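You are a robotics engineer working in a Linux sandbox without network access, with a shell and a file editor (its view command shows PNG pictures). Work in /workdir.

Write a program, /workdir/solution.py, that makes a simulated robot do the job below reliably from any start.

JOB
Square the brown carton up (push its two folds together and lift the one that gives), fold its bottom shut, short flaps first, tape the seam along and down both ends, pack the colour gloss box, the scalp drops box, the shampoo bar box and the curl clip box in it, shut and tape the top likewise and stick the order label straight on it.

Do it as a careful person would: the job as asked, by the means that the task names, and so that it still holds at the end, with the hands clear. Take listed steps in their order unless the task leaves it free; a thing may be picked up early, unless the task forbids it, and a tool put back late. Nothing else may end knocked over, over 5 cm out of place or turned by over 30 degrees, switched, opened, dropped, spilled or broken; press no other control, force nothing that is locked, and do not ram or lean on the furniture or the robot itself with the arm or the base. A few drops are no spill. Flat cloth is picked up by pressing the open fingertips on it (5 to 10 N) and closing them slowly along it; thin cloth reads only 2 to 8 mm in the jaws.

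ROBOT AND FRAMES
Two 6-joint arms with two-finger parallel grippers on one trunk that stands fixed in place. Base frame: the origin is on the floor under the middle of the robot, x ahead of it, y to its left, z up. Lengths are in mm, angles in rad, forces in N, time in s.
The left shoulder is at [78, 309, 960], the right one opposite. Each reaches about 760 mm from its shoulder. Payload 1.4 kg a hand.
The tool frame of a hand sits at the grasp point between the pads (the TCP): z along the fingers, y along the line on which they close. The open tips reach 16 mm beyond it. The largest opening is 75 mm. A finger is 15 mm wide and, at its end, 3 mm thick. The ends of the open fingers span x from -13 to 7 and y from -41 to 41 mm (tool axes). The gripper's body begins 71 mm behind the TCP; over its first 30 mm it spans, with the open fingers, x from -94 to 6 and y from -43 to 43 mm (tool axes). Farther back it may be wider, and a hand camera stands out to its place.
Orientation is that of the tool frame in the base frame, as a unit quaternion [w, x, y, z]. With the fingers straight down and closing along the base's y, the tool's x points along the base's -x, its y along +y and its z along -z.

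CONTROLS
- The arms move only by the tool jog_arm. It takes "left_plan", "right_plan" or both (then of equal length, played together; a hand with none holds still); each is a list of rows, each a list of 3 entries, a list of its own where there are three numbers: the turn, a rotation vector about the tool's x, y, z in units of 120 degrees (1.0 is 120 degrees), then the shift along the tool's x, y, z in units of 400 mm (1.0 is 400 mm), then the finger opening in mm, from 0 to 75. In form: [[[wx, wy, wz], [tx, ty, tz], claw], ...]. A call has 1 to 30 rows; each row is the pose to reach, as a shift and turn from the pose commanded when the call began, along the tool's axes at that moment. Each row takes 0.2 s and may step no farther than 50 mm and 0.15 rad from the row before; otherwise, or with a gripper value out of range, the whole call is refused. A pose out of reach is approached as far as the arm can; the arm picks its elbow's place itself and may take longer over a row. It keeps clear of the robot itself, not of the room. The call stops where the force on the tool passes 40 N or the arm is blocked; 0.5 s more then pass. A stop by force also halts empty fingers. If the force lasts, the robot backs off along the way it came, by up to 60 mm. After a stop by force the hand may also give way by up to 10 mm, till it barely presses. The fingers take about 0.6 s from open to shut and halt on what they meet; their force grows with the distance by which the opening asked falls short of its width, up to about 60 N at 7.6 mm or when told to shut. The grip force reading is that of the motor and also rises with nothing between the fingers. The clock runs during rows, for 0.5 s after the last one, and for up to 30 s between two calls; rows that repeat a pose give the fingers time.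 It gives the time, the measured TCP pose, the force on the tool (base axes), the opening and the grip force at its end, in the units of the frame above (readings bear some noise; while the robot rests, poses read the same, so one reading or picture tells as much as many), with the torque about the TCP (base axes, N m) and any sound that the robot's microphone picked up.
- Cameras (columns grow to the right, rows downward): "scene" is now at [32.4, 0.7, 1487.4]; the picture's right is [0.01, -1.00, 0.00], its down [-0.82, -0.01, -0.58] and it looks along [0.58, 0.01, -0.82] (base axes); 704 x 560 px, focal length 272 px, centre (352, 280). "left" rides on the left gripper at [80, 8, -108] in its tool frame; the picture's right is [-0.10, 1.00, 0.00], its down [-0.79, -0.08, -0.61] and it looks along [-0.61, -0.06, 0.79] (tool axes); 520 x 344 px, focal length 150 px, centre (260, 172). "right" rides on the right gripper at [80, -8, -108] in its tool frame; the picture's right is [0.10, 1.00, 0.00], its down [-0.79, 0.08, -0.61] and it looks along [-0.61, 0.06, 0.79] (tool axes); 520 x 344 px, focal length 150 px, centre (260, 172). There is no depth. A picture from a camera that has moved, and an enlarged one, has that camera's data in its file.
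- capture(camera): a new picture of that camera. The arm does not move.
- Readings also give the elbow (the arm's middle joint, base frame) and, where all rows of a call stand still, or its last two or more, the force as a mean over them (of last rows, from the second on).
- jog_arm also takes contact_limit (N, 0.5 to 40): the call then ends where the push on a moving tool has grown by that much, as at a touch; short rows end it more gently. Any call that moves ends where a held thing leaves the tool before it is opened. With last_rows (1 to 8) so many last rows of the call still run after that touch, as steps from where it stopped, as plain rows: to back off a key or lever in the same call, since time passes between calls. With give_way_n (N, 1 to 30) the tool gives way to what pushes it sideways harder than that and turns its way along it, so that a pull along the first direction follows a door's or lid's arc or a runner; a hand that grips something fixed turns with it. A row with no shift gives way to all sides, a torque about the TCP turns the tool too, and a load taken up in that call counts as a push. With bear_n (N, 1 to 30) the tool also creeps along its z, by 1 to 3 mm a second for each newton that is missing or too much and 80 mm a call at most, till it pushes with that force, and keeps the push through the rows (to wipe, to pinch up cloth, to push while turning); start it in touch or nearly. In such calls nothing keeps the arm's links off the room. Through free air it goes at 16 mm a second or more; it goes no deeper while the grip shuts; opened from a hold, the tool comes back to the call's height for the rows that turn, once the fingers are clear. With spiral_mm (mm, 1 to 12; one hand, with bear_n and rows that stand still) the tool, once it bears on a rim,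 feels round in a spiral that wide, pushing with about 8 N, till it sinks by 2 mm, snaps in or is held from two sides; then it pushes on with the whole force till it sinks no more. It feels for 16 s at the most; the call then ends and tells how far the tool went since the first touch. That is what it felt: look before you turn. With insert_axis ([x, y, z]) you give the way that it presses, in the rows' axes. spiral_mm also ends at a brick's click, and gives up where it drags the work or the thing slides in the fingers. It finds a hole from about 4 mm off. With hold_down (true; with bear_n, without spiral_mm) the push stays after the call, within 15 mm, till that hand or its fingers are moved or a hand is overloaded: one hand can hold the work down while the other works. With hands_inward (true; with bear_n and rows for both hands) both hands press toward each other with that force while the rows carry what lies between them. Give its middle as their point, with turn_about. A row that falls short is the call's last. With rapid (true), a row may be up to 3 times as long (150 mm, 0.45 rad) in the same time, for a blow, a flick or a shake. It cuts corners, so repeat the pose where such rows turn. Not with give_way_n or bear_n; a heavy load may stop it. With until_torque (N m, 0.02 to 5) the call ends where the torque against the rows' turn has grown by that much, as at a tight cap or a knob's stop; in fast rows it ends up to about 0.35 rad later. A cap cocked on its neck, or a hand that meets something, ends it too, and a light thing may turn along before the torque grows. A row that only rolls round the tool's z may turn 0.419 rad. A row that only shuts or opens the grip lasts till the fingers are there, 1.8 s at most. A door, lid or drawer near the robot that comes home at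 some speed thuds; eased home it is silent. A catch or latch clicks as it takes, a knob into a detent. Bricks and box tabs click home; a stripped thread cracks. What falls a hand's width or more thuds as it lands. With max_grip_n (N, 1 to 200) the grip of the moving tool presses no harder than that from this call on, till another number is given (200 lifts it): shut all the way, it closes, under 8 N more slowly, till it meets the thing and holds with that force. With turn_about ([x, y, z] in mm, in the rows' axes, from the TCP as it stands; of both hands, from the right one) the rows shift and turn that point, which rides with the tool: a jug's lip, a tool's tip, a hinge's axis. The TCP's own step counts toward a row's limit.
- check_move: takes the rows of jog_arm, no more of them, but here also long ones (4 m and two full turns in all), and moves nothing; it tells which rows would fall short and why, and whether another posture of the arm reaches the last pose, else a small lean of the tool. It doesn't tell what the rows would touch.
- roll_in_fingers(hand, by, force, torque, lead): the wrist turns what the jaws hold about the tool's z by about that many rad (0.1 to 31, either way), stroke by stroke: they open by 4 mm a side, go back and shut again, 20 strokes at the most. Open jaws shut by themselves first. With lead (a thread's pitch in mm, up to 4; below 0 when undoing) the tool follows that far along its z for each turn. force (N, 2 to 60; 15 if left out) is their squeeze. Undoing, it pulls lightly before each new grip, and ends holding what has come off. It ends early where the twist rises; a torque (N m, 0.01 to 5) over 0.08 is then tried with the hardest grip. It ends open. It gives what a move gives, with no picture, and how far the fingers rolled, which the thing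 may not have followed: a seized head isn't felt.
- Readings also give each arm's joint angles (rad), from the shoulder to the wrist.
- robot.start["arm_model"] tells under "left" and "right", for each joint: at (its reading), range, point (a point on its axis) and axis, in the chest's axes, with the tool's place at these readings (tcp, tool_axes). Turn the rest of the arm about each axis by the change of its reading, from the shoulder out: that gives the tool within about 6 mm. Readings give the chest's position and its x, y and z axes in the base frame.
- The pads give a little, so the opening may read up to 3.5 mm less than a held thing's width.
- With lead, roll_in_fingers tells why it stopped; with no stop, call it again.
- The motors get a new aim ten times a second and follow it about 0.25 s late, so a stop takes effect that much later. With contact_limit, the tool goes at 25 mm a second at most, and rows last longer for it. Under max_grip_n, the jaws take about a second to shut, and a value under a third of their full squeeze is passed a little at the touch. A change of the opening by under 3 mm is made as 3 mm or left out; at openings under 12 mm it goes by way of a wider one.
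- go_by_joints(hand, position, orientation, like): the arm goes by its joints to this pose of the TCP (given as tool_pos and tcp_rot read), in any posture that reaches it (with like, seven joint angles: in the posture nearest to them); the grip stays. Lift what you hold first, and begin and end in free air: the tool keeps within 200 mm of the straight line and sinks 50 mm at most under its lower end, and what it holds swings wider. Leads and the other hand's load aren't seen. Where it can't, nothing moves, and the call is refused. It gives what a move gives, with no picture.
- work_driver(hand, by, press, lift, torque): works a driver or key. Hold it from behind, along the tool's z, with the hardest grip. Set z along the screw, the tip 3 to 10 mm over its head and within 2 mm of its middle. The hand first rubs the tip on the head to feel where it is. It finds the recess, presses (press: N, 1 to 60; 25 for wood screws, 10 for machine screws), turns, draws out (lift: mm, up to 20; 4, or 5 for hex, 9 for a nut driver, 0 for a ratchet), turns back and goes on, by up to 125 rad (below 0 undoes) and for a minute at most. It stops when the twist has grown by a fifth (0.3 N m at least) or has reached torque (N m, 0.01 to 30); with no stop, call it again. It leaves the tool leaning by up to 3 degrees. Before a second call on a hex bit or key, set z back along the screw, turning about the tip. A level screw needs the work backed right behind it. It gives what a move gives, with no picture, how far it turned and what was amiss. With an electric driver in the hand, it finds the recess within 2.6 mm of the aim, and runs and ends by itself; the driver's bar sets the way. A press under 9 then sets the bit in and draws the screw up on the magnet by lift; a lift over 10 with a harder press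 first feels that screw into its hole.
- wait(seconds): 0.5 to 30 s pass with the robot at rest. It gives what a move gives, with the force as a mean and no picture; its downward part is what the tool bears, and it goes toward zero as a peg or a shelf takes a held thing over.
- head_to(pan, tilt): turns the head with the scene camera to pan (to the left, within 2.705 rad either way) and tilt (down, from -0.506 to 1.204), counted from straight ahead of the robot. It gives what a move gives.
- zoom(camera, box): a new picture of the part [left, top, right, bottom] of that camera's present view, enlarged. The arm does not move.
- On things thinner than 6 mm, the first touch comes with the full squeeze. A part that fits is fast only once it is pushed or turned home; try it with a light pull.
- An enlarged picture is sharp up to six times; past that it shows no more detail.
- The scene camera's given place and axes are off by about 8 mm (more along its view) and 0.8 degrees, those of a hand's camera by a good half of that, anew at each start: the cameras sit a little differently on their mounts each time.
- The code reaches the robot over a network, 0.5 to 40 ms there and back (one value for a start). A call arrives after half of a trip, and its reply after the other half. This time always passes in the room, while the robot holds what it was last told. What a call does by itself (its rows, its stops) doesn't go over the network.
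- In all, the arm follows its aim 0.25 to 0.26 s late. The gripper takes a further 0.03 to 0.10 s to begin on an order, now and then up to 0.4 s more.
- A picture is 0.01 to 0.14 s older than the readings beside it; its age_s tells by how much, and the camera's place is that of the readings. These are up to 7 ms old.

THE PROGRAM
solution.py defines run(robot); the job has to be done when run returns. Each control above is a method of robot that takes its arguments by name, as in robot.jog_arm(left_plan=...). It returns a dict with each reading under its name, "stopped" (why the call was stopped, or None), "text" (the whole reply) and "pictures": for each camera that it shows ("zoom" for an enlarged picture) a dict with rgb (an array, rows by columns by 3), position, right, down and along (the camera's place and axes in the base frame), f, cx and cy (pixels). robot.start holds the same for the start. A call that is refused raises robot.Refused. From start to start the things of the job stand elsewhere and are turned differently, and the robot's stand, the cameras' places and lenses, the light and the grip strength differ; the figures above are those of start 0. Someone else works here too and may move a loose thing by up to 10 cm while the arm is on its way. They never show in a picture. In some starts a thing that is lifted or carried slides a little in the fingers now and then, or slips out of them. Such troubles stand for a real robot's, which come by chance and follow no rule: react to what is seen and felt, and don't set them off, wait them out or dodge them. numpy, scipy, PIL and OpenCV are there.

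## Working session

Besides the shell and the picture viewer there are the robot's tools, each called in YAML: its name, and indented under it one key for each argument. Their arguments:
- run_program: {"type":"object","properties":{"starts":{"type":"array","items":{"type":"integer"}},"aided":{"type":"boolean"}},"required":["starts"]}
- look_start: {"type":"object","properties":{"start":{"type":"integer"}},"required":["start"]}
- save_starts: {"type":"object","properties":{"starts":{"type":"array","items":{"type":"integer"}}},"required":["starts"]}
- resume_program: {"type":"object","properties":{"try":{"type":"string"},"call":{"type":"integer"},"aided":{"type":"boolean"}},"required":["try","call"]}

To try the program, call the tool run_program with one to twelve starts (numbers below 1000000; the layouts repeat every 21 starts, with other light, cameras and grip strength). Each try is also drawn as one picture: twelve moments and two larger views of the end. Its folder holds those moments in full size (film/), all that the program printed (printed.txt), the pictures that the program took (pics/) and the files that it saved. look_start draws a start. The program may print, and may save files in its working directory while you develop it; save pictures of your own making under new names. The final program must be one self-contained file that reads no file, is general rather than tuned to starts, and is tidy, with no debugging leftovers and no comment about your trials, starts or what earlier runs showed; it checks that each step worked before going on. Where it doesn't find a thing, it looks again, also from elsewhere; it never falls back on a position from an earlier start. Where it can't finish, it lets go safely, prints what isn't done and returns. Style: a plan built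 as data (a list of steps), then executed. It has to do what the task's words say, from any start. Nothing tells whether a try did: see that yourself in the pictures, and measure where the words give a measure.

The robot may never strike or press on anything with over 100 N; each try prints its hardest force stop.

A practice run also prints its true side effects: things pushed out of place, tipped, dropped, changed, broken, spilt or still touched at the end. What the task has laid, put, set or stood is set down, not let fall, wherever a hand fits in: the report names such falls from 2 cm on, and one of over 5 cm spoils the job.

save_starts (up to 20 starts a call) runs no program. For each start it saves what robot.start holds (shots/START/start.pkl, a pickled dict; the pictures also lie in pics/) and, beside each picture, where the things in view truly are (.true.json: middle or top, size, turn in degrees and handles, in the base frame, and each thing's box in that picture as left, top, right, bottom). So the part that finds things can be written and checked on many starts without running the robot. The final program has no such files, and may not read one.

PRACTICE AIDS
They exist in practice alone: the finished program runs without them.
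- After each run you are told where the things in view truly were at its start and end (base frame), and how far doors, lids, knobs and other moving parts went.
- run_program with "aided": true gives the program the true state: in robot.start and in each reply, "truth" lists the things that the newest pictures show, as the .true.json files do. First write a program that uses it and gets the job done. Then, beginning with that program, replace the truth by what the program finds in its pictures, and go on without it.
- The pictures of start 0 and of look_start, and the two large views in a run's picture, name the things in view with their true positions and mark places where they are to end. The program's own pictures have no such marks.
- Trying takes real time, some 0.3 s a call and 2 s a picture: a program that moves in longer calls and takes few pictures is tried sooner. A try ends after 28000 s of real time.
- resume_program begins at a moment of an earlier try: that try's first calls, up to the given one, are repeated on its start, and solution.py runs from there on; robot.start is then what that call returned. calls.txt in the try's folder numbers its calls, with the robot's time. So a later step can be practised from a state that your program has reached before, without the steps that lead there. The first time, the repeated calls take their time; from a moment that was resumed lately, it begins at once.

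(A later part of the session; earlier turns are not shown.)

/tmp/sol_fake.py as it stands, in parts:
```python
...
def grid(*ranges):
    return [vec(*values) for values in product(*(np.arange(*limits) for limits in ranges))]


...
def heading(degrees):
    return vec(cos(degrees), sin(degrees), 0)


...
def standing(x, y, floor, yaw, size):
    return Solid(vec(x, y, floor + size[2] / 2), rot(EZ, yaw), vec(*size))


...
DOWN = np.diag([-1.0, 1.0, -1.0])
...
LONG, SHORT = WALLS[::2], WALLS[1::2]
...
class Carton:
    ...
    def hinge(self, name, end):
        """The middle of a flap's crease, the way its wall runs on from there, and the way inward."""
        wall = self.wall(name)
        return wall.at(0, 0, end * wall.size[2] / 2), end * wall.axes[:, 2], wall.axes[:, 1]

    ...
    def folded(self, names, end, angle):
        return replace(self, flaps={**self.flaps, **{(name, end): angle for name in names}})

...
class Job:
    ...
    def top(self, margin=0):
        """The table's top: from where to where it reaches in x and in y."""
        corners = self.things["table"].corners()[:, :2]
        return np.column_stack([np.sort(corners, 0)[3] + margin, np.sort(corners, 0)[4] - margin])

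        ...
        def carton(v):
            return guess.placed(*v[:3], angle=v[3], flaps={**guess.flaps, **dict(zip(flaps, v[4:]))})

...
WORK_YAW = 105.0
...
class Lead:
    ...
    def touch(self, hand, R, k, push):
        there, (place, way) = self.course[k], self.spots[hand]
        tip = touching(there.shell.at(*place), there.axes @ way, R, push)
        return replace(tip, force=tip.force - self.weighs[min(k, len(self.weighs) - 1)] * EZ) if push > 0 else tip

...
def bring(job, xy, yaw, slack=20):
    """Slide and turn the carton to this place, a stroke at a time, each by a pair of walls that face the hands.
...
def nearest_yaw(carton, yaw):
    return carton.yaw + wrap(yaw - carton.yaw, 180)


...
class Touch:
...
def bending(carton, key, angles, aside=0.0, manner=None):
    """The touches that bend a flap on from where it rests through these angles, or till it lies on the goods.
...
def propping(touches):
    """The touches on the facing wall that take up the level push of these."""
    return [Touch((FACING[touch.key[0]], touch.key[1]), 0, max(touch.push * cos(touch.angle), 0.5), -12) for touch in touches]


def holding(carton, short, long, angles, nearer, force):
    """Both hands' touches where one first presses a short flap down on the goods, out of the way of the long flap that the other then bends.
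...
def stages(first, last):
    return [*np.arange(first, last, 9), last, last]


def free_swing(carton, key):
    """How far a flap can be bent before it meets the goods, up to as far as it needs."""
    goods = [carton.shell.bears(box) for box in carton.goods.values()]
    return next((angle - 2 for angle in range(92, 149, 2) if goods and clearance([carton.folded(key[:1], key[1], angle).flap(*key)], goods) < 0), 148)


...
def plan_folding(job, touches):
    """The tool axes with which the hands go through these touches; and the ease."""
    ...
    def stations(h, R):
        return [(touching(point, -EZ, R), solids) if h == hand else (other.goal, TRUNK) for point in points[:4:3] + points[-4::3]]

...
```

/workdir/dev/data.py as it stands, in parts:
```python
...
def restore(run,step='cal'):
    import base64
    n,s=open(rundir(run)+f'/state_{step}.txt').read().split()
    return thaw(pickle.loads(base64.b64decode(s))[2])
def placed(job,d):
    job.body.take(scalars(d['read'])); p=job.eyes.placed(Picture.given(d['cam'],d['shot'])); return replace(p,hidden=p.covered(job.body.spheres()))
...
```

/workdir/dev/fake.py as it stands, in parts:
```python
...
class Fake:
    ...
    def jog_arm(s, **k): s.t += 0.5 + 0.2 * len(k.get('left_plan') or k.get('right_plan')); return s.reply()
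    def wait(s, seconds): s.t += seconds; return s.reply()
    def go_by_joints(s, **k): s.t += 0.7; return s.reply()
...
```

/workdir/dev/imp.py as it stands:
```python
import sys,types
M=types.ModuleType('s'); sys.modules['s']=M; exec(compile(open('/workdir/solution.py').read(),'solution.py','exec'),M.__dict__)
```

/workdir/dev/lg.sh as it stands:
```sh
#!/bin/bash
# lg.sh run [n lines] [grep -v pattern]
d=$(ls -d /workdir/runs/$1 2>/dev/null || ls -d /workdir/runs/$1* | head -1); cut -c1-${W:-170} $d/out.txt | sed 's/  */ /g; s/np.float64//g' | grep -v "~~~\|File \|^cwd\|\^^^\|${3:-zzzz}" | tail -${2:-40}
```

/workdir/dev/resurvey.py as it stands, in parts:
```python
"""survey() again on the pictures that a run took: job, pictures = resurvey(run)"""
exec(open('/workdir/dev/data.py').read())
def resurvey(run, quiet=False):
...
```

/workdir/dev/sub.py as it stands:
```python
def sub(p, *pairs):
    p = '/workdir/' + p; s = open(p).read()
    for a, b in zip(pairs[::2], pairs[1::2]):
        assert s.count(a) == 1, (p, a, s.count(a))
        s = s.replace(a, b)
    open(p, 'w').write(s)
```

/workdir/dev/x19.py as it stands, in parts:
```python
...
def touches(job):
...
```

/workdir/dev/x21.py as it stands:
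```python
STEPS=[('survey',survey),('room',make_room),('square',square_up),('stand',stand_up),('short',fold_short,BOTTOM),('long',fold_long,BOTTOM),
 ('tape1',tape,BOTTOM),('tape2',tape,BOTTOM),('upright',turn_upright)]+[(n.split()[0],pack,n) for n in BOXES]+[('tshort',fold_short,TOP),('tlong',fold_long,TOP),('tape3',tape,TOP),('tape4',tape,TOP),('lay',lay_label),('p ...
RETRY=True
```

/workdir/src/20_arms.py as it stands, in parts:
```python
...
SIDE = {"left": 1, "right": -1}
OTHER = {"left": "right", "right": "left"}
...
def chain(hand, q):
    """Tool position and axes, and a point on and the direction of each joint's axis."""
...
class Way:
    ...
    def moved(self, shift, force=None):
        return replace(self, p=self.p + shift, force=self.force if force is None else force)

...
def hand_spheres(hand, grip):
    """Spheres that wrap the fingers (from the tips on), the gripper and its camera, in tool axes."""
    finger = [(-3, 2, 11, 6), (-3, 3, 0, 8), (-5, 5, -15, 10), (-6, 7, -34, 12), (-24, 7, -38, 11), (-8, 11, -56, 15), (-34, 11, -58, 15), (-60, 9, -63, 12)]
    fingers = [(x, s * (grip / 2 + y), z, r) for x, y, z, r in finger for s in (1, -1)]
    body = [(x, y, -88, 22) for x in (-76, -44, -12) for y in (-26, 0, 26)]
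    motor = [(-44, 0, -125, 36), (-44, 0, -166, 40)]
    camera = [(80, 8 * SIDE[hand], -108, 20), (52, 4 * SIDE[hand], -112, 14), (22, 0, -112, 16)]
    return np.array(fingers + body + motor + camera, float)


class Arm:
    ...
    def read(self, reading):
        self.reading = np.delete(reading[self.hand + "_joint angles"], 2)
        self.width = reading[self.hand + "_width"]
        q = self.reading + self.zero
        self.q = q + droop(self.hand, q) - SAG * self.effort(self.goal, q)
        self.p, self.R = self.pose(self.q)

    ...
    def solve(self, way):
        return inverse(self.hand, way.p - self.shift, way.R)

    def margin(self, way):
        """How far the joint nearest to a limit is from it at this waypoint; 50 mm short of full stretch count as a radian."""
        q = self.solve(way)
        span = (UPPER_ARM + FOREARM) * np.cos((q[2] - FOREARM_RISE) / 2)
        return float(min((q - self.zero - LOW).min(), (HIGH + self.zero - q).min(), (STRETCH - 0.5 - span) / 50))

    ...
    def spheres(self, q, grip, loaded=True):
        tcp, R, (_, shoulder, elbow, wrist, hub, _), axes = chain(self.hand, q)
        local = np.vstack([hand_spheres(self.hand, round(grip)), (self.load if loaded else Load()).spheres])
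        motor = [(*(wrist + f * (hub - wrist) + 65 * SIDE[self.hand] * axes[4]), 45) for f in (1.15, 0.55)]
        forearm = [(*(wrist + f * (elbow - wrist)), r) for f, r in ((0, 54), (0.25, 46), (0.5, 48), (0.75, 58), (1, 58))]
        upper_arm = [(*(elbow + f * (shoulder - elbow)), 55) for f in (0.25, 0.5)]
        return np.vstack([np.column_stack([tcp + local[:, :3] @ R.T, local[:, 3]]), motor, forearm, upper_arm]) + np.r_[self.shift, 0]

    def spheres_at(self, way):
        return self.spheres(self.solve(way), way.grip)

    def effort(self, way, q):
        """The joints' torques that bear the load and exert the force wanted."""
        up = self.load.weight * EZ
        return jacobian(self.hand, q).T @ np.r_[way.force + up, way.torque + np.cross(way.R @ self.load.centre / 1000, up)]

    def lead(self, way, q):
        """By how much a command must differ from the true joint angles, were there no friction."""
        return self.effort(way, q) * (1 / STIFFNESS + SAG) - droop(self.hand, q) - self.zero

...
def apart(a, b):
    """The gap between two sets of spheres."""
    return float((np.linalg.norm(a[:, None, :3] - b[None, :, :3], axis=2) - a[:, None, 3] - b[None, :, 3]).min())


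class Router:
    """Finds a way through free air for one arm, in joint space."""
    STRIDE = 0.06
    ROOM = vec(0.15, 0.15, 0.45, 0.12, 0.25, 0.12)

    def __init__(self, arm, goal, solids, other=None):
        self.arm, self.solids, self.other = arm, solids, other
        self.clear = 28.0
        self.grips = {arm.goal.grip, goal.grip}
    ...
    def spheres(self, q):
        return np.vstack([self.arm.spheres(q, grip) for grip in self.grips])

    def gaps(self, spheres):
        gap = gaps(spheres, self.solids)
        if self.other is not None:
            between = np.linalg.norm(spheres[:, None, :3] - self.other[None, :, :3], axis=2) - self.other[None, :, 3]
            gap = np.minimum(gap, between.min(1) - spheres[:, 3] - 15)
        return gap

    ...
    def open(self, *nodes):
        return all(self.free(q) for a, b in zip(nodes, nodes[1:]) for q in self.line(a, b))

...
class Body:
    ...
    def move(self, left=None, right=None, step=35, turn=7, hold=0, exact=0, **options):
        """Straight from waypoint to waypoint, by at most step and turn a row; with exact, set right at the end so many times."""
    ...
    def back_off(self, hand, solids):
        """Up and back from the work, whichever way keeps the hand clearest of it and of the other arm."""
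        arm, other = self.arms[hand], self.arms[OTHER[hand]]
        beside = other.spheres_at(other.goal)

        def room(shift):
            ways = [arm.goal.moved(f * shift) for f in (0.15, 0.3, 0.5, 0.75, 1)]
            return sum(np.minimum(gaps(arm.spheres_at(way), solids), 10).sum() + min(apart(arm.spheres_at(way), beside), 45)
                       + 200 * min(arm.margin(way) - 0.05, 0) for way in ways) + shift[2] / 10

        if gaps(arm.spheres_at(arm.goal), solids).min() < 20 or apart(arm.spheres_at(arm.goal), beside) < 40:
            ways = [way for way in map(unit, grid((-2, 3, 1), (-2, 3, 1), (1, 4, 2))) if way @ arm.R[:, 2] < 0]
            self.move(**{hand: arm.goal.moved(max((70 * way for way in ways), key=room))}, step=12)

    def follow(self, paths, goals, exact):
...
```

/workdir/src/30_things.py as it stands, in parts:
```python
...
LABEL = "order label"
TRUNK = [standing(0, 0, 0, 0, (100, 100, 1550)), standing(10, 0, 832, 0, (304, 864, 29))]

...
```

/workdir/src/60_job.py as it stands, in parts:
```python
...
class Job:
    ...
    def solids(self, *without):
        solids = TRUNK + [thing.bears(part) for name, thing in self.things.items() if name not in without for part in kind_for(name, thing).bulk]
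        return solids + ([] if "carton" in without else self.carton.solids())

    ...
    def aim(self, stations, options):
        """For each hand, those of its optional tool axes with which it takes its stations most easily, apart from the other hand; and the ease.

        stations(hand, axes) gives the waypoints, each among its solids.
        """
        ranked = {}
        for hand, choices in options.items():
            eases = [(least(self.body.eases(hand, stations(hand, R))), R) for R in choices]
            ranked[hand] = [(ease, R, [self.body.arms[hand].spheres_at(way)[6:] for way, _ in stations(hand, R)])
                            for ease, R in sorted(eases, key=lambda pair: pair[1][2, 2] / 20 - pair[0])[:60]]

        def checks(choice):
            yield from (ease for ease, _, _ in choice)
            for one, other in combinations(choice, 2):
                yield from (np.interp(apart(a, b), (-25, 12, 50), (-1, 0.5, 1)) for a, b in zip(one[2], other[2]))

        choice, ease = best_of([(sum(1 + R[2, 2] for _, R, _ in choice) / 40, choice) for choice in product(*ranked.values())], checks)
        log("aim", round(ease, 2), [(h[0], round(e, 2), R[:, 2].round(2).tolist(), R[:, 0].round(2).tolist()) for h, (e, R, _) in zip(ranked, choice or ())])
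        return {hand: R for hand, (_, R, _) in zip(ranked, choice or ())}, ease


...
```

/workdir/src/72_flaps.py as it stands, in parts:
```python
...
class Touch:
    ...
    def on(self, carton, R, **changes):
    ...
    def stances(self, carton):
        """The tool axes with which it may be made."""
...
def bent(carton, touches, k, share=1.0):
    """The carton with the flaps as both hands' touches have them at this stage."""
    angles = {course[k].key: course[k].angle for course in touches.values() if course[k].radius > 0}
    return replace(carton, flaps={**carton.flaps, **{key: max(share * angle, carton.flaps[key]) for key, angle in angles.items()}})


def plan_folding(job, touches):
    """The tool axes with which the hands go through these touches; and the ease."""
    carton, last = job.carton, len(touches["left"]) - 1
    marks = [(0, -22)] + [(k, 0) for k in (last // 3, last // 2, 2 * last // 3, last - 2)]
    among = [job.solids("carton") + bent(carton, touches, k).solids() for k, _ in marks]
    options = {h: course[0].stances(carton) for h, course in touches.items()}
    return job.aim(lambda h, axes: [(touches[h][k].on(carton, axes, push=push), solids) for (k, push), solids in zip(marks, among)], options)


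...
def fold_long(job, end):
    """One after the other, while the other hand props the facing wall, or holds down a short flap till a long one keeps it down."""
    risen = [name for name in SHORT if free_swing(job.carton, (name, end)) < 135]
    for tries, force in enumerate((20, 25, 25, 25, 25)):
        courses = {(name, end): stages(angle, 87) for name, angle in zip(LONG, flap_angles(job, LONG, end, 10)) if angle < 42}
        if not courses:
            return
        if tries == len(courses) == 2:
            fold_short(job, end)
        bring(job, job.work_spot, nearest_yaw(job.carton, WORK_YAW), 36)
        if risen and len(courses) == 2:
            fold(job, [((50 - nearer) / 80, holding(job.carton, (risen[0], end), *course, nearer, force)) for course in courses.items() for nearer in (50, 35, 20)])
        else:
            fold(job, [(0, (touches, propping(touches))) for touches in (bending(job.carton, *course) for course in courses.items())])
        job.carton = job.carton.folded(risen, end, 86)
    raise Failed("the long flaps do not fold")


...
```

```bash
cd /workdir; cat > /tmp/e1.py <<'EOF'
exec(open('/workdir/dev/sub.py').read())
sub('src/20_arms.py',
'''    motor = [(-44, 0, -125, 36), (-44, 0, -166, 40)]
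    camera =''','''    camera =''',
'np.array(fingers + body + motor + camera, float)','np.array(fingers + body + camera, float)',
'''        motor = [(*(wrist + f * (hub - wrist) + 65 * SIDE[self.hand] * axes[4]), 45) for f in (1.15, 0.55)]
''','''        motors = [(*(hub + 41 * R[:, 2]), 36), (*hub, 40)] + [(*(wrist + f * (hub - wrist) + 65 * SIDE[self.hand] * axes[4]), 45) for f in (1.15, 0.55)]
''',
'local[:, 3]]), motor, forearm, upper_arm])','local[:, 3]]), motors, forearm, upper_arm])',
'''    def effort(self, way, q):''','''    def claims(self, way):
        """Its spheres at this waypoint as it truly stands, but for the fingertips, and as it is told to stand."""
        q = self.solve(way)
        return self.spheres(q, way.grip)[6:], self.spheres(q + self.lead(way, q), way.grip, loaded=False) - np.r_[self.shift, 0]

    def effort(self, way, q):''',
'''class Router:''','''def leeway(one, other):
    """The gap between two arms' claims. The robot refuses commands that would bring the links of one, its last spheres, near the other."""
    return min(apart(one[0], other[0]), apart(one[1][-11:], other[1]), apart(one[1], other[1][-11:]))


class Router:''',
'''        """Up and back from the work, whichever way keeps the hand clearest of it and of the other arm."""
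        arm, other = self.arms[hand], self.arms[OTHER[hand]]
        beside = other.spheres_at(other.goal)

        def room(shift):
            ways = [arm.goal.moved(f * shift) for f in (0.15, 0.3, 0.5, 0.75, 1)]
            return sum(np.minimum(gaps(arm.spheres_at(way), solids), 10).sum() + min(apart(arm.spheres_at(way), beside), 45)
                       + 200 * min(arm.margin(way) - 0.05, 0) for way in ways) + shift[2] / 10

        if gaps(arm.spheres_at(arm.goal), solids).min() < 20 or apart(arm.spheres_at(arm.goal), beside) < 40:
            ways = [way for way in map(unit, grid((-2, 3, 1), (-2, 3, 1), (1, 4, 2))) if way @ arm.R[:, 2] < 0]
            self.move(**{hand: arm.goal.moved(max((70 * way for way in ways), key=room))}, step=12)
''','''        """Up and away from the work, whichever way that the robot allows keeps the hand clearest of it and of the other arm."""
        arm, other = self.arms[hand], self.arms[OTHER[hand]]
        beside, told = other.claims(other.goal), chain(hand, arm.command)[1]

        def room(shift):
            ways = [arm.goal.moved(f * shift) for f in (0.15, 0.3, 0.5, 0.75, 1)]
            return sum(np.minimum(gaps(arm.spheres_at(way), solids), 10).sum() + min(leeway(arm.claims(way), beside), 45)
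                       + 200 * min(arm.margin(way) - 0.05, 0) for way in ways) + shift[2] / 10

        if gaps(arm.spheres_at(arm.goal), solids).min() < 20 or leeway(arm.claims(arm.goal), beside) < 40:
            shifts = [70 * way for way in map(unit, grid((-2, 3, 1), (-2, 3, 1), (1, 4, 2))) if way @ arm.R[:, 2] < 0.25]
            for shift in sorted(shifts, key=room, reverse=True):
                if "would meet" not in self.robot.check_move(**{hand + "_plan": [[[0, 0, 0], (shift @ told / 400).tolist(), arm.goal.grip]]})["text"]:
                    return self.move(**{hand: arm.goal.moved(shift)}, step=12)
''')
sub('src/30_things.py','standing(10, 0, 832, 0, (304, 864, 29))','standing(10, 0, 822, 0, (324, 884, 49))')
sub('src/60_job.py','[self.body.arms[hand].spheres_at(way)[6:] for way, _ in stations(hand, R)]','[self.body.arms[hand].claims(way) for way, _ in stations(hand, R)]',
'np.interp(apart(a, b), (-25, 12, 50), (-1, 0.5, 1))','np.interp(leeway(a, b), (-25, 12, 50), (-1, 0.5, 1))')
sub('src/72_flaps.py','''    marks = [(0, -22)] + [(k, 0) for k in (last // 3, last // 2, 2 * last // 3, last - 2)]
    among = [job.solids("carton") + bent(carton, touches, k).solids() for k, _ in marks]
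    options = {h: course[0].stances(carton) for h, course in touches.items()}
    return job.aim(lambda h, axes: [(touches[h][k].on(carton, axes, push=push), solids) for (k, push), solids in zip(marks, among)], options)
''','''    among = {k: job.solids("carton") + bent(carton, touches, k).solids() for k in (0, last // 3, last // 2, 2 * last // 3, last - 2)}

    def station(touch, axes, k):
        return touch.on(carton, axes, push=max(touch.push, 0) * (1 if touch.firm else 2) if k else -22), among[k]

    return job.aim(lambda h, axes: [station(touches[h][k], axes, k) for k in among], {h: course[0].stances(carton) for h, course in touches.items()})
''')
EOF
python3 /tmp/e1.py; grep -n "check_move" dev/harness.py; sed -i 's/^    def wait(s, seconds)/    def check_move(s, **k): return s.reply()\n    def wait(s, seconds)/' dev/fake.py; cat dev/mk.sh; cat dev/harness.py
```

```text
26:                if name != 'check_move' and any(w in line for w in ('leant', 'would meet', 'thud', 'click', 'crack', 'sound')): log('  TEXT', self.n, line[:200])
#!/bin/bash
# mk.sh experiment.py [run step] : solution.py = src/* + harness + experiment (+ the state after that step of that run)
cd /workdir
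cat src/[1-8]*.py dev/harness.py $1 > solution.py
if [ -n "$2" ]; then d=$(ls -d runs/$2*); read n s < $d/state_$3.txt; echo "STATE='$s'" >> solution.py; echo "resume $(basename $d) call $n: $(grep "^$n " $d/calls.txt)"; fi
python3 -m py_compile solution.py; date

# ================================================================ development harness
import pickle, base64, time, traceback, json
np.set_printoptions(precision=1, suppress=True, linewidth=200)


def log(*a):
    with open('out.txt', 'a') as f: print(*a, file=f)


class Proxy:
    def __init__(self, robot, n=0):
        self.r, self.n, self.start, self.Refused = robot, n, robot.start, robot.Refused
        self.truth = robot.start.get('truth'); self.read = {k: list(map(float, np.atleast_1d(v))) for k, v in robot.start.items() if k.startswith(('left_', 'right_'))}
    def __getattr__(self, name):
        f = getattr(self.r, name)
        def call(**k):
            self.n += 1
            out = f(**k)
            if 'left_tool_pos' in out: self.read = {k: list(map(float, np.atleast_1d(v))) for k, v in out.items() if k.startswith(('left_', 'right_'))}
            if name in ('capture', 'zoom'):
                self.truth = out.get('truth')
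                with open('truth.jsonl', 'a') as g: g.write(json.dumps(dict(n=self.n, call=name, args=k, read=self.read, truth=self.truth)) + '\n')
            if out.get('stopped'): log('  STOP', self.n, out['stopped'])
            for line in out.get('text', '').split('\n'):
                if name != 'check_move' and any(w in line for w in ('leant', 'would meet', 'thud', 'click', 'crack', 'sound')): log('  TEXT', self.n, line[:200])
            return out
        return call
    def __reduce__(self): return (dict, ())


_move = Body.move
def move(self, left=None, right=None, tag='', **k):
    for h, ws in (('left', left), ('right', right)):
        if ws is not None:
            last = self.arms[h].goal; m = 9
            for w in ws if isinstance(ws, list) else [ws]:
                last = w.after(last); m = min(m, self.arms[h].margin(last))
            if m < 0.04: log('  !! reach', tag, h, round(m, 2))
    ok = _move(self, left, right, **k)
    if tag:
        for h, ws in (('left', left), ('right', right)):
            a = self.arms[h]
            if ws is not None: log(f"  {tag} #{self.robot.n} t={self.last['t']} {h[0]} tip={a.tip} e={a.p - a.goal.p} re={np.degrees(rotvec(a.R @ a.goal.R.T))} w={a.width}")
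    for h, ws in (('left', left), ('right', right)):
        a = self.arms[h]
        if ws is not None and not a.goal.force.any() and a.miss()[0] > (4.5 if k.get('exact') else 22):
            log(f"  ?? {tag} #{self.robot.n} {h[0]} e={a.p - a.goal.p} p={a.p} q={a.q.round(2).tolist()} dq={np.degrees(a.solve(a.goal) - a.q)} cmd={np.degrees(a.command - a.reading)} apart={apart(*[b.spheres(b.q, b.goal.grip) for b in self.arms.values()]):.0f} trunk={gaps(a.spheres(a.q, a.goal.grip), TRUNK).min():.0f}")
    return ok
Body.move = move


_nodes = Router.nodes
def nodes(self):
    out = _nodes(self)
    if out is None: log('  no route', self.arm.hand, [(int(g.argmin()), round(float(g.min()))) for _, g in self.ends], len(self.retreats(self.start)), len(self.retreats(self.end)), self.start.round(2).tolist(), self.end.round(2).tolist())
    return out
Router.nodes = nodes


def project(pic, X):
    d = np.asarray(X, float) - pic["position"]
    z = d @ pic["along"]
    return np.stack([pic["cx"] + pic["f"] * (d @ pic["right"]) / z, pic["cy"] + pic["f"] * (d @ pic["down"]) / z], -1)


def peek(job, X, size, cam='scene'):
    """zoom picture round X"""
    robot = job.body.robot
    if cam != 'scene' or getattr(job, '_scene', None) is None:
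        base = robot.capture(camera=cam)['pictures'][cam]
        base = dict(base, shape=base['rgb'].shape, rgb=None)
        if cam == 'scene': job._scene = base
    else: base = job._scene
    u, v = project(base, X); H, W = base['shape'][:2]
    w = min(W, size * base['f'] / ((np.array(X) - base['position']) @ base['along'])); h = w * H / W
    u = np.clip(u, w / 2, W - w / 2); v = np.clip(v, h / 2, H - h / 2)
    return robot.zoom(camera=cam, box=[int(u - w / 2), int(v - h / 2), int(u + w / 2), int(v + h / 2)])['pictures']['zoom']


def true_carton(truth, prior):
    T = {t['name'].replace('brown carton', '').strip(): t for t in truth if t['name'].startswith('brown carton')}
    c = replace(prior, flaps=dict(prior.flaps))
    for w in ('right', 'left', 'back'):
        if w + ' wall' in T: c.angle = T[w + ' wall']['now'] if w != 'back' else 180 - T['back wall']['now']
    for (w, e) in c.flaps:
        k = f"{w} {'top' if e > 0 else 'bottom'} flap"
        if k in T: c.flaps[w, e] = T[k]['now']
    def at(x): return replace(c, centre=c.centre + x[:3], axes=Rotation.from_rotvec(x[3:] / 100).as_matrix() @ c.axes)
    def res(x):
        m = at(x); r = [x * 0.01]
        for w in WALLS:
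            k = '' if w == 'front' else w + ' wall'
            if k in T: r.append(m.wall(w).centre - T[k]['centre'])
            for e in (-1, 1):
                k = f"{w} {'top' if e > 0 else 'bottom'} flap"
                if k in T: r.append(m.hinge(w, e)[0] - T[k]['pivot'])
        return np.concatenate(r)
    s = optimize.least_squares(res, np.zeros(6))
    return at(s.x), float(np.abs(s.fun).max()), T


def brief(c):
    return f"{c.centre} psi={c.yaw:.1f} ang={c.angle:.1f} " + ' '.join(f"{w[0]}{'bt'[e > 0]}={a:.0f}" for (w, e), a in c.flaps.items() if abs(a) > 2)


def see(job, tag='', size=620, snap=True):
    if snap: peek(job, job.carton.centre, size)
    if not job.body.robot.truth: return
    c, err, T = true_carton(job.body.robot.truth, job.carton)
    up = c.axes[:, np.argmax(np.abs(c.axes[2]))]; up = up * np.sign(up[2])
    log(f"  TRUE {tag} #{job.body.robot.n} {c.centre} psi={c.yaw:.1f} ang={c.angle:.1f} " + ' '.join(f"{k[0]}{k.split()[1][0]}={t['now']:.0f}" for k, t in T.items() if 'flap' in k and abs(t['now']) > 2) + f" up={(up[:2]*57.3)} n={len(T)}")


_fit_carton = fit_carton
SCORES = []
def fit_carton(job, *a, **k):
    c, score = _fit_carton(job, *a, **k); SCORES.append(round(score, 2))
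    return c, score


_measure = measure
def measure(job, *a, **k):
    was = job.carton; SCORES.clear()
    try: c = _measure(job, *a, **k)
    except Failed: log('  unseen', SCORES); see(job, snap=False); raise
    log(f"  seen #{job.body.robot.n} {brief(c)} s={SCORES} moved={c.centre[:2] - was.centre[:2]} {wrap(c.yaw - was.yaw):.1f}")
    see(job, snap=False)
    return c


def seat_truth(job, seat):
    t = truth_of(job, job.held.name)
    if t: log('      true', t, 'est', job.body.arms[job.held.hand].tool.bears(seat).centre, 'was', job.body.arms[job.held.hand].tool.bears(job.held.seat).centre)


def truth_of(job, name):
    t = [t for t in job.body.robot.truth or [] if t['name'] == {GUN: 'red tape gun'}.get(name, name)]
    return t and (t[0]['centre'], t[0]['yaw'], t[0]['tilt'])


def recorded(name):
    f = globals()[name]
    def g(job, *a, **k):
        if isinstance(job.body.robot.r, object) and hasattr(job.body.robot.r, 'zoom'):
            last = job.body.last; job.body.last = {k: v for k, v in last.items() if k not in ('pictures', 'truth', 'arm_model', 'text')}
            with open('cases.txt', 'a') as out: out.write(base64.b64encode(pickle.dumps((name, job.body.robot.n, freeze((job, a, k))))).decode() + '\n')
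            job.body.last = last
        return f(job, *a, **k)
    globals()[name] = g


for _name in ('measure', 'find', 'seen_from', 'reseat'): recorded(_name)


def run(robot):
    g = globals()
    first = 0
    log('cwd', __import__('os').getcwd(), sorted(robot.start)[:30])
    if g.get('STATE'):
        first, n, job = pickle.loads(base64.b64decode(STATE))
        job = thaw(job); job.body.robot = Proxy(robot, n)
    else:
        job = Job(Proxy(robot))
    names = [s[0] for s in STEPS]
    if isinstance(first, str): first = names.index(first) + 1
    for name, step, *args in STEPS[first:]:
        t0 = time.process_time()
        try:
            if not g.get('RETRY'): step(job, *args)
            elif not attempt(job, Step(name, step, tuple(args))): print('failed in', name); return
        except Exception:
            log(traceback.format_exc()[-700:]); print('failed in', name); return
        log(f"== {name} done #{job.body.robot.n} t={job.body.last['t']} cpu={time.process_time() - t0:.1f}")
        job.body.last = {k: v for k, v in job.body.last.items() if k not in ('pictures', 'truth', 'arm_model')}
        with open(f'state_{name}.txt', 'w') as f:
            f.write(f"{job.body.robot.n} " + base64.b64encode(pickle.dumps((name, job.body.robot.n, freeze(job)))).decode())


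def freeze(o):
    if isinstance(o, Proxy): return None
    if isinstance(o, Eyes): return ('__obj__', 'Eyes', freeze(dict(mounts=o.mounts, whole={k: replace(p, rgb=p.rgb.shape, hidden=None) for k, p in o.whole.items()})))
    if isinstance(o, np.ndarray): return ('__array__', o.tolist(), o.shape, str(o.dtype))
    if isinstance(o, dict): return {k: freeze(v) for k, v in o.items()}
    if isinstance(o, list): return [freeze(v) for v in o]
    if isinstance(o, tuple): return tuple(freeze(v) for v in o)
    if isinstance(o, np.generic): return o.item()
    if isinstance(o, type({}.keys())): return list(o)
    if type(o).__name__ in globals() and hasattr(o, '__dict__'): return ('__obj__', type(o).__name__, freeze(vars(o)))
    return o


def thaw(o):
    if isinstance(o, tuple) and o and isinstance(o[0], str) and o[0] == '__array__': return np.array(o[1], o[3]).reshape(o[2])
    if isinstance(o, tuple) and o and isinstance(o[0], str) and o[0] == '__obj__':
        x = object.__new__(globals()[o[1]]); x.__dict__.update(thaw(o[2]))
        if isinstance(x, Picture): x.rgb = np.zeros(x.rgb, np.uint8)
        if isinstance(x, Job) and hasattr(x, 'eyes'): x.eyes.body = x.body
        if isinstance(x, Body): x.left, x.right = x.arms['left'], x.arms['right']
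        return x
    if isinstance(o, dict): return {k: thaw(v) for k, v in o.items()}
    if isinstance(o, list): return [thaw(v) for v in o]
    if isinstance(o, tuple): return tuple(thaw(v) for v in o)
    return o
```

```bash
cd /workdir; dev/mk.sh dev/x21.py; cat > /tmp/y1.py <<'EOF'
exec(open('/workdir/dev/data.py').read())
import s; s.log=lambda *a:None
run,step,end=sys.argv[1],sys.argv[2],int(sys.argv[3])
job=restore(run,step); c0=job.carton; print(job.work_spot, c0.centre, c0.yaw)
def best(pairs):
    out=[]
    for cost,pair in pairs:
        for order in (pair,pair[::-1]):
            t=dict(zip(SIDE,order))
            if np.subtract(*(t[h][0].on(job.carton, DOWN).p[1] for h in SIDE)) > -90:
                out.append(f"{t['left'][-1].key[0][0]}{t['right'][-1].key[0][0]}{'L' if t['left'][-1].radius>0 and t['left'][-1].key[0] in LONG else 'R'}:{plan_folding(job,t)[1]:.2f}")
    return out
for dy in (0,40):
  for yaw in (75,90,105,120):
    job.carton=c0.placed(job.work_spot[0],job.work_spot[1]+dy,nearest_yaw(c0,yaw)); t0=time.time()
    courses={(n,end):stages(0,87) for n in LONG}
    risen=[n for n in SHORT if free_swing(job.carton,(n,end))<135]
    if risen:
        print(dy,yaw,'hold',best([(0,holding(job.carton,(risen[0],end),*course,nearer,20)) for course in courses.items() for nearer in (50,20)]),flush=True)
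        job.carton=job.carton.folded(risen,end,86)
    print(dy,yaw,'prop',best([(0,(t,propping(t))) for t in (bending(job.carton,*course) for course in courses.items())]),round(time.time()-t0),flush=True)
EOF
(python3 /tmp/y1.py 096_start45 tshort 1 > /tmp/y1a.txt &) ; python3 /tmp/y1.py 096_start52 short -1; sleep 200; cat /tmp/y1a.txt
```

```text
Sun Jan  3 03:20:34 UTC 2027
[ 409.7 -170. ] [ 423.2 -166.   864. ] 104.24761489072944
0 75 prop ['fbL:0.23', 'bfR:-1.03', 'bfL:-1.03', 'fbR:1.00'] 9
0 90 prop ['fbL:-1.04', 'bfR:-1.03', 'bfL:-1.00', 'fbR:0.94'] 9
0 105 prop ['fbL:-1.03', 'bfR:-1.01', 'bfL:0.06', 'fbR:0.63'] 9
0 120 prop ['fbL:-1.03', 'bfR:0.37', 'bfL:0.65', 'fbR:0.08'] 9
40 75 prop ['fbL:0.24', 'bfR:-1.01', 'bfL:-1.00', 'fbR:1.00'] 9
40 90 prop ['fbL:-1.03', 'bfR:-1.03', 'bfL:0.11', 'fbR:1.00'] 9
40 105 prop ['fbL:-1.03', 'bfR:-1.01', 'bfL:0.27', 'fbR:0.75'] 9
40 120 prop ['fbL:-1.03', 'bfR:0.37', 'bfL:0.65', 'fbR:0.52'] 9
[ 425.6 -150. ] [ 423.3 -145.6  789.8] -74.3124743082403
0 75 hold ['flL:0.52', 'lfR:-1.01', 'flL:0.52', 'lfR:-1.11', 'blL:-1.00', 'lbR:-1.00', 'blL:0.13', 'lbR:-1.00']
0 75 prop ['fbL:0.22', 'bfR:-1.03', 'bfL:0.13', 'fbR:1.00'] 27
0 90 hold ['flL:0.66', 'lfR:-1.03', 'flL:0.66', 'lfR:-1.03', 'blL:0.11', 'lbR:-1.01', 'blL:0.43', 'lbR:-1.03']
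0 90 prop ['fbL:-1.00', 'bfR:-1.02', 'bfL:0.43', 'fbR:1.00'] 26
0 105 hold ['flL:0.33', 'lfR:-1.03', 'flL:0.44', 'lfR:-1.03', 'blL:0.27', 'lbR:-1.01', 'blL:0.27', 'lbR:-1.03']
0 105 prop ['fbL:-1.03', 'bfR:-1.01', 'bfL:0.30', 'fbR:0.83'] 27
0 120 hold ['flL:-0.99', 'lfR:-1.00', 'flL:0.32', 'lfR:-1.02', 'blL:0.32', 'lbR:-1.03', 'blL:0.33']
0 120 prop ['fbL:-1.03', 'bfR:0.78', 'bfL:0.73', 'fbR:0.48'] 24
40 75 hold ['flL:0.52', 'lfR:-1.02', 'flL:0.52', 'lfR:-1.25', 'blL:0.12', 'lbR:-1.00', 'blL:0.20', 'lbR:-1.00']
40 75 prop ['fbL:0.22', 'bfR:-1.03', 'bfL:0.52', 'fbR:1.00'] 26
40 90 hold ['flL:0.66', 'lfR:-1.00', 'flL:0.66', 'lfR:-1.00', 'blL:0.43', 'lbR:-1.02', 'blL:0.43', 'lbR:-1.11']
40 90 prop ['fbL:-1.00', 'bfR:-1.03', 'bfL:0.50', 'fbR:1.00'] 26
40 105 hold ['flL:0.33', 'lfR:-1.03', 'flL:0.47', 'lfR:-1.03', 'blL:0.27', 'lbR:-1.01', 'blL:0.47', 'lbR:-1.01']
40 105 prop ['fbL:-1.02', 'bfR:0.34', 'bfL:0.85', 'fbR:0.96'] 25
40 120 hold ['flL:0.17', 'lfR:-1.00', 'flL:0.32', 'lfR:-1.00', 'blL:0.32', 'lbR:-1.39', 'blL:0.52']
40 120 prop ['fbL:-1.03', 'bfR:0.95', 'bfL:0.91', 'fbR:0.52'] 23
```

```bash
cd /workdir; cat > /tmp/y2.py <<'EOF'
exec(open('/workdir/dev/data.py').read())
import s; s.log=lambda *a:None
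def best(job,pairs):
    out={}
    for cost,pair in pairs:
        for order in (pair,pair[::-1]):
            t=dict(zip(SIDE,order))
            if np.subtract(*(t[h][0].on(job.carton, DOWN).p[1] for h in SIDE)) > -90:
                key=[c[-1].key for c in order if c[-1].key[0] in LONG and c[-1].radius>0][0]
                k='near' if job.carton.hinge(*key)[2][0]>0 else 'far'
                out[k]=max(out.get(k,-9),plan_folding(job,t)[1])
    return ' '.join(f'{k}={v:.2f}' for k,v in sorted(out.items()))
for k in sys.argv[1:]:
    job=restore(f'096_start{k}','short'); c0=job.carton; print(k,job.work_spot,job.top()[0,0]); end=-1
    for yaw in (60,75,115,125,135):
        job.carton=c0.placed(*job.work_spot,nearest_yaw(c0,yaw))
        courses={(n,end):stages(0,87) for n in LONG}
        print('  ',yaw,best(job,[(0,(t,propping(t))) for t in (bending(job.carton,*course) for course in courses.items())]),flush=True)
EOF
(python3 /tmp/y2.py 45 46 47 48 49 50 > /tmp/y1a.txt &) ; python3 /tmp/y2.py 51 52 53 54 55 56; sleep 20; cat /tmp/y1a.txt; grep -h spots /tmp/fake/*/out.txt
```

```text
51 [ 428.1 -140. ] 343.11963849030184
   60 far=1.00 near=0.45
   75 far=1.00 near=-1.02
   115 far=0.58 near=0.14
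   125 far=0.35 near=0.59
   135 far=0.37 near=1.00
52 [ 409.7 -170. ] 289.6909829960671
   60 far=1.00 near=0.62
   75 far=1.00 near=0.23
   115 far=0.56 near=0.14
   125 far=0.35 near=0.60
   135 far=0.26 near=1.00
53 [ 417.3 -150. ] 247.30814236741094
   60 far=1.00 near=0.57
   75 far=1.00 near=0.16
   115 far=0.63 near=0.52
   125 far=0.41 near=1.00
   135 far=0.79 near=1.00
54 [ 420.3 -150. ] 250.317487443763
   60 far=1.00 near=0.61
   75 far=1.00 near=0.35
   115 far=0.62 near=0.26
   125 far=0.39 near=0.74
   135 far=0.47 near=1.00
55 [ 416.5 -150. ] 226.54608479269882
   60 far=1.00 near=0.68
   75 far=1.00 near=0.35
   115 far=0.65 near=0.32
   125 far=0.44 near=0.75
   135 far=0.62 near=1.00
56 [ 424.2 -150. ] 339.2103645370564
   60 far=1.00 near=0.56
   75 far=1.00 near=0.31
   115 far=0.57 near=0.21
   125 far=0.36 near=0.69
   135 far=0.27 near=1.00
45 [ 425.6 -150. ] 340.62754467922804
   60 far=1.00 near=0.49
   75 far=1.00 near=-1.01
   115 far=0.56 near=0.15
   125 far=0.35 near=0.90
   135 far=0.76 near=1.00
46 [ 420.7 -150. ] 240.68280988599048
   60 far=1.00 near=0.65
   75 far=1.00 near=0.27
   115 far=0.65 near=0.29
   125 far=0.42 near=0.75
   135 far=0.44 near=1.00
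47 [ 424.9 -150. ] 339.91446882090315
   60 far=1.00 near=0.45
   75 far=1.00 near=-1.01
   115 far=0.56 near=0.14
   125 far=0.35 near=0.59
   135 far=0.43 near=1.00
48 [ 424.8 -150. ] 339.78368104893076
   60 far=1.00 near=0.35
   75 far=1.00 near=-1.02
   115 far=0.56 near=0.14
   125 far=0.35 near=0.50
   135 far=0.40 near=1.00
49 [ 420.6 -150. ] 260.61893066028
   60 far=1.00 near=0.48
   75 far=1.00 near=0.08
   115 far=0.60 near=0.24
   125 far=0.38 near=0.72
   135 far=0.52 near=1.00
50 [ 436.9 -140. ] 351.9490726414157
   60 far=1.00 near=0.48
   75 far=1.00 near=-1.01
   115 far=0.60 near=0.24
   125 far=0.38 near=0.72
   135 far=0.52 near=1.00
spots [ 480.1 -100. ] [460.1 -24.2] lane 140.76499303981035
spots [ 418.3 -150. ] [ 380.  -103.5] lane 126.82165586183066
spots [ 406.4 -160. ] [ 380.  -103.5] lane 61.484201052796436
spots [ 418.2 -150. ] [ 380.  -103.5] lane 61.484201052796436
spots [ 420. -150.] [ 380.  -103.5] lane 65.65723362144982
spots [ 420. -150.] [ 380.  -103.5] lane 61.484201052796436
spots [ 427.6 -140. ] [407.6 -80. ] lane 84.98335167418105
spots [ 419.7 -150. ] [ 380.  -103.5] lane 61.484201052796436
spots [ 419.1 -150. ] [ 380.  -103.5] lane 61.484201052796436
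spots [ 418.8 -150. ] [ 380.  -103.5] lane 139.3274986579424
spots [ 432.4 -140. ] [412.4 -75.6] lane 89.40385853216384
spots [ 419.3 -150. ] [ 380.  -103.5] lane 61.484201052796436
spots [ 417.6 -150. ] [ 380.  -103.5] lane 116.33848344420525
spots [ 429.8 -140. ] [409.8 -78. ] lane 109.15416524731924
spots [ 426.8 -140. ] [406.8 -80.7] lane 84.31342713543324
spots [ 418.7 -150. ] [ 380.  -103.5] lane 61.484201052796436
spots [ 424.7 -150. ] [404.7 -82.7] lane 82.34967003899749
spots [ 425.8 -150. ] [405.8 -81.7] lane 83.34434386822062
spots [ 420.7 -150. ] [ 380.  -103.5] lane 125.15020885849862
spots [ 436.4 -140. ] [416.4 -71.8] lane 139.483367732664
spots [ 426.1 -150. ] [406.1 -81.4] lane 83.64934195176073
```

```bash
cd /workdir; cat > /tmp/e1.py <<'EOF'
exec(open('/workdir/dev/sub.py').read())
sub('src/72_flaps.py','''    """One after the other, while the other hand props the facing wall, or holds down a short flap till a long one keeps it down."""''',
'''    """One after the other, while the other hand props the facing wall, or holds down a short flap till a long one keeps it down.

    The carton is turned each time so that the two arms have room beside each other.
    """''',
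'''        bring(job, job.work_spot, nearest_yaw(job.carton, WORK_YAW), 36)
        if risen and len(courses) == 2:
''','''        held, far = risen and len(courses) == 2, any(job.carton.hinge(*key)[2] @ heading(15) < 0 for key in courses)
        bring(job, job.work_spot, nearest_yaw(job.carton, 90 if held else 100 if far else 135), 36)
        if held:
''')
EOF
python3 /tmp/e1.py; W=200 dev/lg.sh 096_start53 75 "trace\|^aim" | tail -75
```

```text
 near #1121 t=2231.5 l tip=[468.2 -78.5 811.3] e=[ 0.8 0.4 -0.3] re=[-0. -0.2 0.2] w=0.0
 near #1121 t=2231.5 r tip=[ 368.3 -227.2 808.6] e=[-0.9 -0.1 -0.3] re=[ 0. 0.1 -0.5] w=0.0
 seen #1132 [ 411.1 -158.6 789.8] psi=43.1 ang=86.5 fb=90 ft=90 rb=90 rt=90 bb=90 bt=90 lb=90 lt=90 s=[0.49, 0.48] moved=[-6.2 -8.6] -14.9
 TRUE #1132 [ 413.5 -157.8 790. ] psi=43.6 ang=87.4 ft=90 lt=90 fb=90 lb=90 bt=90 rt=90 bb=90 up=[ 0. -0.] n=11
 near #1139 t=2265.5 l tip=[497.6 -70.5 814.6] e=[-0.7 -1.2 3.6] re=[-0. -0.3 -0.1] w=0.0
 near #1139 t=2265.5 r tip=[ 320.3 -248.8 809.5] e=[ 0.4 -0.3 0.6] re=[-0.1 -0.1 -0.3] w=0.0
 seen #1146 [ 445.8 -143. 789.8] psi=96.4 ang=87.7 fb=90 ft=90 rb=90 rt=90 bb=90 bt=90 lb=90 lt=90 s=[0.26, 0.48] moved=[28.5 7. ] -8.6
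 TRUE #1146 [ 449.5 -143.2 790. ] psi=96.9 ang=87.4 rt=90 lt=90 lb=90 bt=90 ft=90 bb=90 up=[-0. -0.] n=11
 confirm [ 454. -581.6 28. ] 0.84
 confirm [ 456.7 -586.9 28.7 0.2] 1.02
 down #1161 t=2299.0 r tip=[ 425.9 -623. 749.4] e=[-0.2 0.5 -0.8] re=[ 0.2 0.2 -0. ] w=65.8
 shut #1162 t=2301.6 r tip=[ 426.2 -622.5 749.2] e=[ 0.2 1.1 -0.9] re=[0. 0.2 0. ] w=21.8
 lift #1163 t=2303.6 r tip=[ 424.9 -623.1 796.9] e=[-1.1 0.4 -8.3] re=[0.5 0.2 0.1] w=21.8
 shut #1169 t=2317.8 l tip=[429.6 -58.3 841.5] e=[-7.3 8.8 1.3] re=[ 1.9 1.9 -0.1] w=39.4
 seen #1170 [ 446.1 -143.3 789.8] psi=96.4 ang=87.9 fb=90 ft=90 rb=90 rt=90 bb=90 bt=90 lb=90 lt=90 s=[0.48, 0.48] moved=[ 0.3 -0.3] -0.1
 TRUE #1170 [ 449.1 -143.3 790. ] psi=96.7 ang=87.4 lt=90 ft=90 bt=90 lb=90 fb=90 bb=90 up=[ 0. -0.] n=10
 reseat [1.8 0.5 0.1] [0. 0.6 0.3] 0.82
 true ([479.0, -416.0, 871.0], 94.0, 92) est [ 474.2 -417.2 867.5] was [ 475.5 -418.7 868.6]
 near #1178 t=2331.1 r tip=[ 495.4 -409. 916.3] e=[0.8 0.9 0.5] re=[-0.1 -0.2 0.1] w=21.8
 roll #1179 t=2332.7 r tip=[ 494.1 -405.1 916.8] e=[ 0.5 -4.9 1. ] re=[-0.9 -0.2 -0.5] w=21.8
 roll #1180 t=2337.0 r tip=[ 484.2 -361.8 977.1] e=[-8.4 35.9 9.2] re=[8.8 2.7 6.4] w=21.8
 roll #1183 t=2345.7 r tip=[ 482.3 -308.5 1038.4] e=[-1. 0.6 -1.7] re=[-0.1 0.2 0.1] w=21.8
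 roll #1184 t=2347.4 r tip=[ 481.6 -307.9 1029.2] e=[-1.6 1.2 -0.8] re=[0.2 0.4 0.1] w=21.8
 roll #1185 t=2353.0 r tip=[ 465.5 -167.3 1040.6] e=[-2.6 5.7 -1. ] re=[1.4 0.4 1.3] w=21.8
 roll #1190 t=2367.2 r tip=[ 455.2 -58.6 1039.9] e=[-1.2 9.8 0.9] re=[ 2.7 -0.2 1.4] w=21.8
 reseat [-0. 0.4 -0.6] [0.3 0.3 0.1] 0.74
 true ([457.0, -583.0, 826.0], 29.0, 1) est [ 456.6 -586.8 825. ] was [ 456.7 -586.3 824. ]
 lower #1199 t=2384.1 r tip=[ 424.5 -622.2 803. ] e=[ 0.2 0.5 -0.1] re=[ 0.1 0.1 -0.1] w=21.8
 lower #1200 t=2386.1 r tip=[ 424.1 -622.8 753.7] e=[-0.2 -0.2 -0.4] re=[0.1 0.3 0.3] w=21.8
 set #1201 t=2387.4 r tip=[ 425.3 -621.3 748.6] e=[0.9 1.2 0.5] re=[ 0.7 -0.2 -0.2] w=21.8
 free #1204 t=2391.7 r tip=[ 427.7 -626. 777.4] e=[ 3.3 -3.2 4.4] re=[-0.6 -0.6 0. ] w=61.8
 ?? free #1204 r e=[ 3.3 -3.2 4.4] p=[ 423. -628.3 792.6] q=[-0.93, 0.94, 1.32, 0.81, 1.24, 1.71] dq=[-0.1 0.2 0.7 0. 0.1 -0.1] cmd=[ 0.3 -2. -0.7 -1.2 -0.8 0.7] apart=632 trunk=125
 seen #1209 [ 446. -144.6 789.8] psi=96.4 ang=89.1 fb=90 ft=90 rb=90 rt=90 bb=90 bt=90 lb=90 lt=90 s=[0.46, 0.46, 0.38] moved=[-0.1 -1.3] 0.0
 TRUE #1209 [ 449. -142. 789.9] psi=97.4 ang=89.1 up=[-0.1 -0. ] n=2
 tape [0.43, 0.46, 0.46, 0.47, 0.47, 0.46, 0.45, 0.44, 0.45, 0.44, 0.43, 0.44, 0.43]
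 tape [0.38, 0.37, 0.35, 0.35, 0.33]
== tape4 done #1214 t=2406.4 cpu=12.5
 seen #1215 [ 446. -144.4 789.8] psi=96.5 ang=89.1 fb=90 ft=90 rb=90 rt=90 bb=90 bt=90 lb=90 lt=90 s=[0.46, 0.46] moved=[-0. 0.2] 0.1
 TRUE #1215 [ 449.1 -143. 790. ] psi=96.7 ang=87.5 rt=90 ft=90 bt=90 fb=90 bb=90 up=[ 0. -0.] n=9
 confirm [587.3 26.1 -0.2] 1.6
LABEL right 1.0 slant -15 cam -105 pitch 10
 near #1221 t=2420.5 l tip=[426.6 -22.4 809. ] e=[ 1.1 -0.1 -0.6] re=[ 0. -0.2 0.1] w=0.0
 near #1221 t=2420.5 r tip=[ 465. -266.9 809.5] e=[-0.1 -0.8 -0.5] re=[-0.1 -0. -0.1] w=0.0
 seen #1231 [ 421.6 -154.3 789.8] psi=144.4 ang=88.9 fb=90 ft=90 rb=90 rt=90 bb=90 bt=90 lb=90 lt=90 s=[0.44, 0.44] moved=[ 4.3 -4.3] -3.6
 TRUE #1231 [ 423.6 -153. 790. ] psi=144.2 ang=87.5 rt=90 bt=90 ft=90 bb=90 fb=90 lt=90 lb=90 up=[0. 0.] n=11
 near #1238 t=2453.0 l tip=[472.1 -77.8 802.7] e=[-1.1 2.8 -7.1] re=[0.3 0.6 0.3] w=0.0
 near #1238 t=2453.0 r tip=[ 363.7 -231.7 806.2] e=[-2.4 -1.1 -1.8] re=[-0.2 0.4 -0.1] w=0.0
 ?? near #1238 l e=[-1.1 2.8 -7.1] p=[472.2 -71.4 817.4] q=[0.57, 1.12, 0.86, 0.94, 1.22, 1.14] dq=[ 0.2 -0.2 -1.1 0.7 0. -0.1] cmd=[-0.3 1.5 -1.1 -0. -0.7 -0.9] apart=97 trunk=103
 seen #1244 [ 422.4 -144.6 789.8] psi=151.4 ang=88.8 fb=90 ft=90 rb=90 rt=90 bb=90 bt=90 lb=90 lt=90 s=[0.45, 0.44] moved=[5.1 5.4] -5.1
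 TRUE #1244 [ 424.8 -143. 790. ] psi=151.5 ang=87.5 ft=90 bt=90 fb=90 bb=90 lt=90 rt=90 lb=90 up=[-0. 0.] n=11
 round #1252 t=2474.7 r tip=[544.9 46.9 815.6] e=[0.3 0.5 0.4] re=[ 0.1 -0. 0.1] w=28.0
 shut #1253 t=2476.6 r tip=[545. 46.8 816.1] e=[0.4 0.4 0.9] re=[ 0. -0.2 -0. ] w=0.0
 peel #1254 t=2481.6 r tip=[496.5 46.7 917.2] e=[ 1.9 0.1 -7.9] re=[-0.6 0.1 0. ] w=0.0
 lay pitch 30
 confirm [587.3 26.1 -0.2] 0.0
 laid #1262 t=2496.6 r tip=[414.7 -76.7 850.6] e=[ 2.7 -1.7 3.9] re=[-1.1 -0.4 0.2] w=0.0
 ?? laid #1262 r e=[ 2.7 -1.7 3.9] p=[404.8 -66.6 858.1] q=[0.94, 1.04, 1.16, 1.25, 2.63, 0.2] dq=[ 0.2 -0.3 0.7 -1. -1.1 0.1] cmd=[-0.2 -1.3 1.1 -1.2 -3.3 -1. ] apart=260 trunk=101
 confirm [ 445.5 -107.3 -35.1] 0.32
 label [ 439.7 -113. 842. ] -28.6 None ([443.0, -114.0, 849.0], -119.0, 0) ([452.0, -71.0, 790.0], -28.0, 90)
MISHAP lay no way to press the label down # 1263
 unseen [0.04, 0.16, 0.08, 0.44, 0.09, 0.37, 0.02, 0.38]
 TRUE #1287 [ 249.2 -181.2 959. ] psi=36.3 ang=87.5 rt=90 ft=90 rb=90 bt=90 fb=90 bb=90 lt=90 up=[-32.2 -23.7] n=11
MISHAP lay the carton is not as it should be # 1287
 unseen [0.15, 0.22, 0.08, 0.44, 0.08, 0.38, 0.02, 0.32]
 TRUE #1308 [ 257.5 -181.2 956.5] psi=37.9 ang=87.5 rt=90 ft=90 rb=90 bt=90 fb=90 bb=90 lt=90 up=[-33.5 -26.1] n=11
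MISHAP lay the carton is not as it should be # 1308
 unseen [0.14, 0.19, 0.08, 0.44, 0.08, 0.34, 0.16, 0.39]
 TRUE #1329 [ 296.6 -154.1 959.2] psi=175.9 ang=87.6 rt=90 ft=90 bt=90 lt=90 fb=90 bb=90 lb=90 up=[37.9 -2.7] n=11
MISHAP lay the carton is not as it should be # 1329
 reseat [ 0.7 2.1 -3.6] [-0.5 1.3 0.3] 0.61
 true ([589.0, 24.0, 859.0], -89.0, 20) est [582.9 28.1 869.1] was [587.1 29.1 871.8]
 lower #1344 t=2625.9 r tip=[549.3 47.7 872.7] e=[1. 1.2 0.5] re=[ 0. -0.1 0.1] w=0.0
 lower #1347 t=2630.2 r tip=[548.8 45. 821.8] e=[ 0.5 -1.5 -1.4] re=[-0.1 0.1 -0.1] w=0.0
 set #1348 t=2631.5 r tip=[546.6 43.9 811. ] e=[-1.7 -2.6 -6.1] re=[-0.4 0.4 0. ] w=0.0
 free #1351 t=2635.8 r tip=[547. 46.5 840. ] e=[-1.3 -0.1 -2.1] re=[-0.8 0.6 0.1] w=12.0
```

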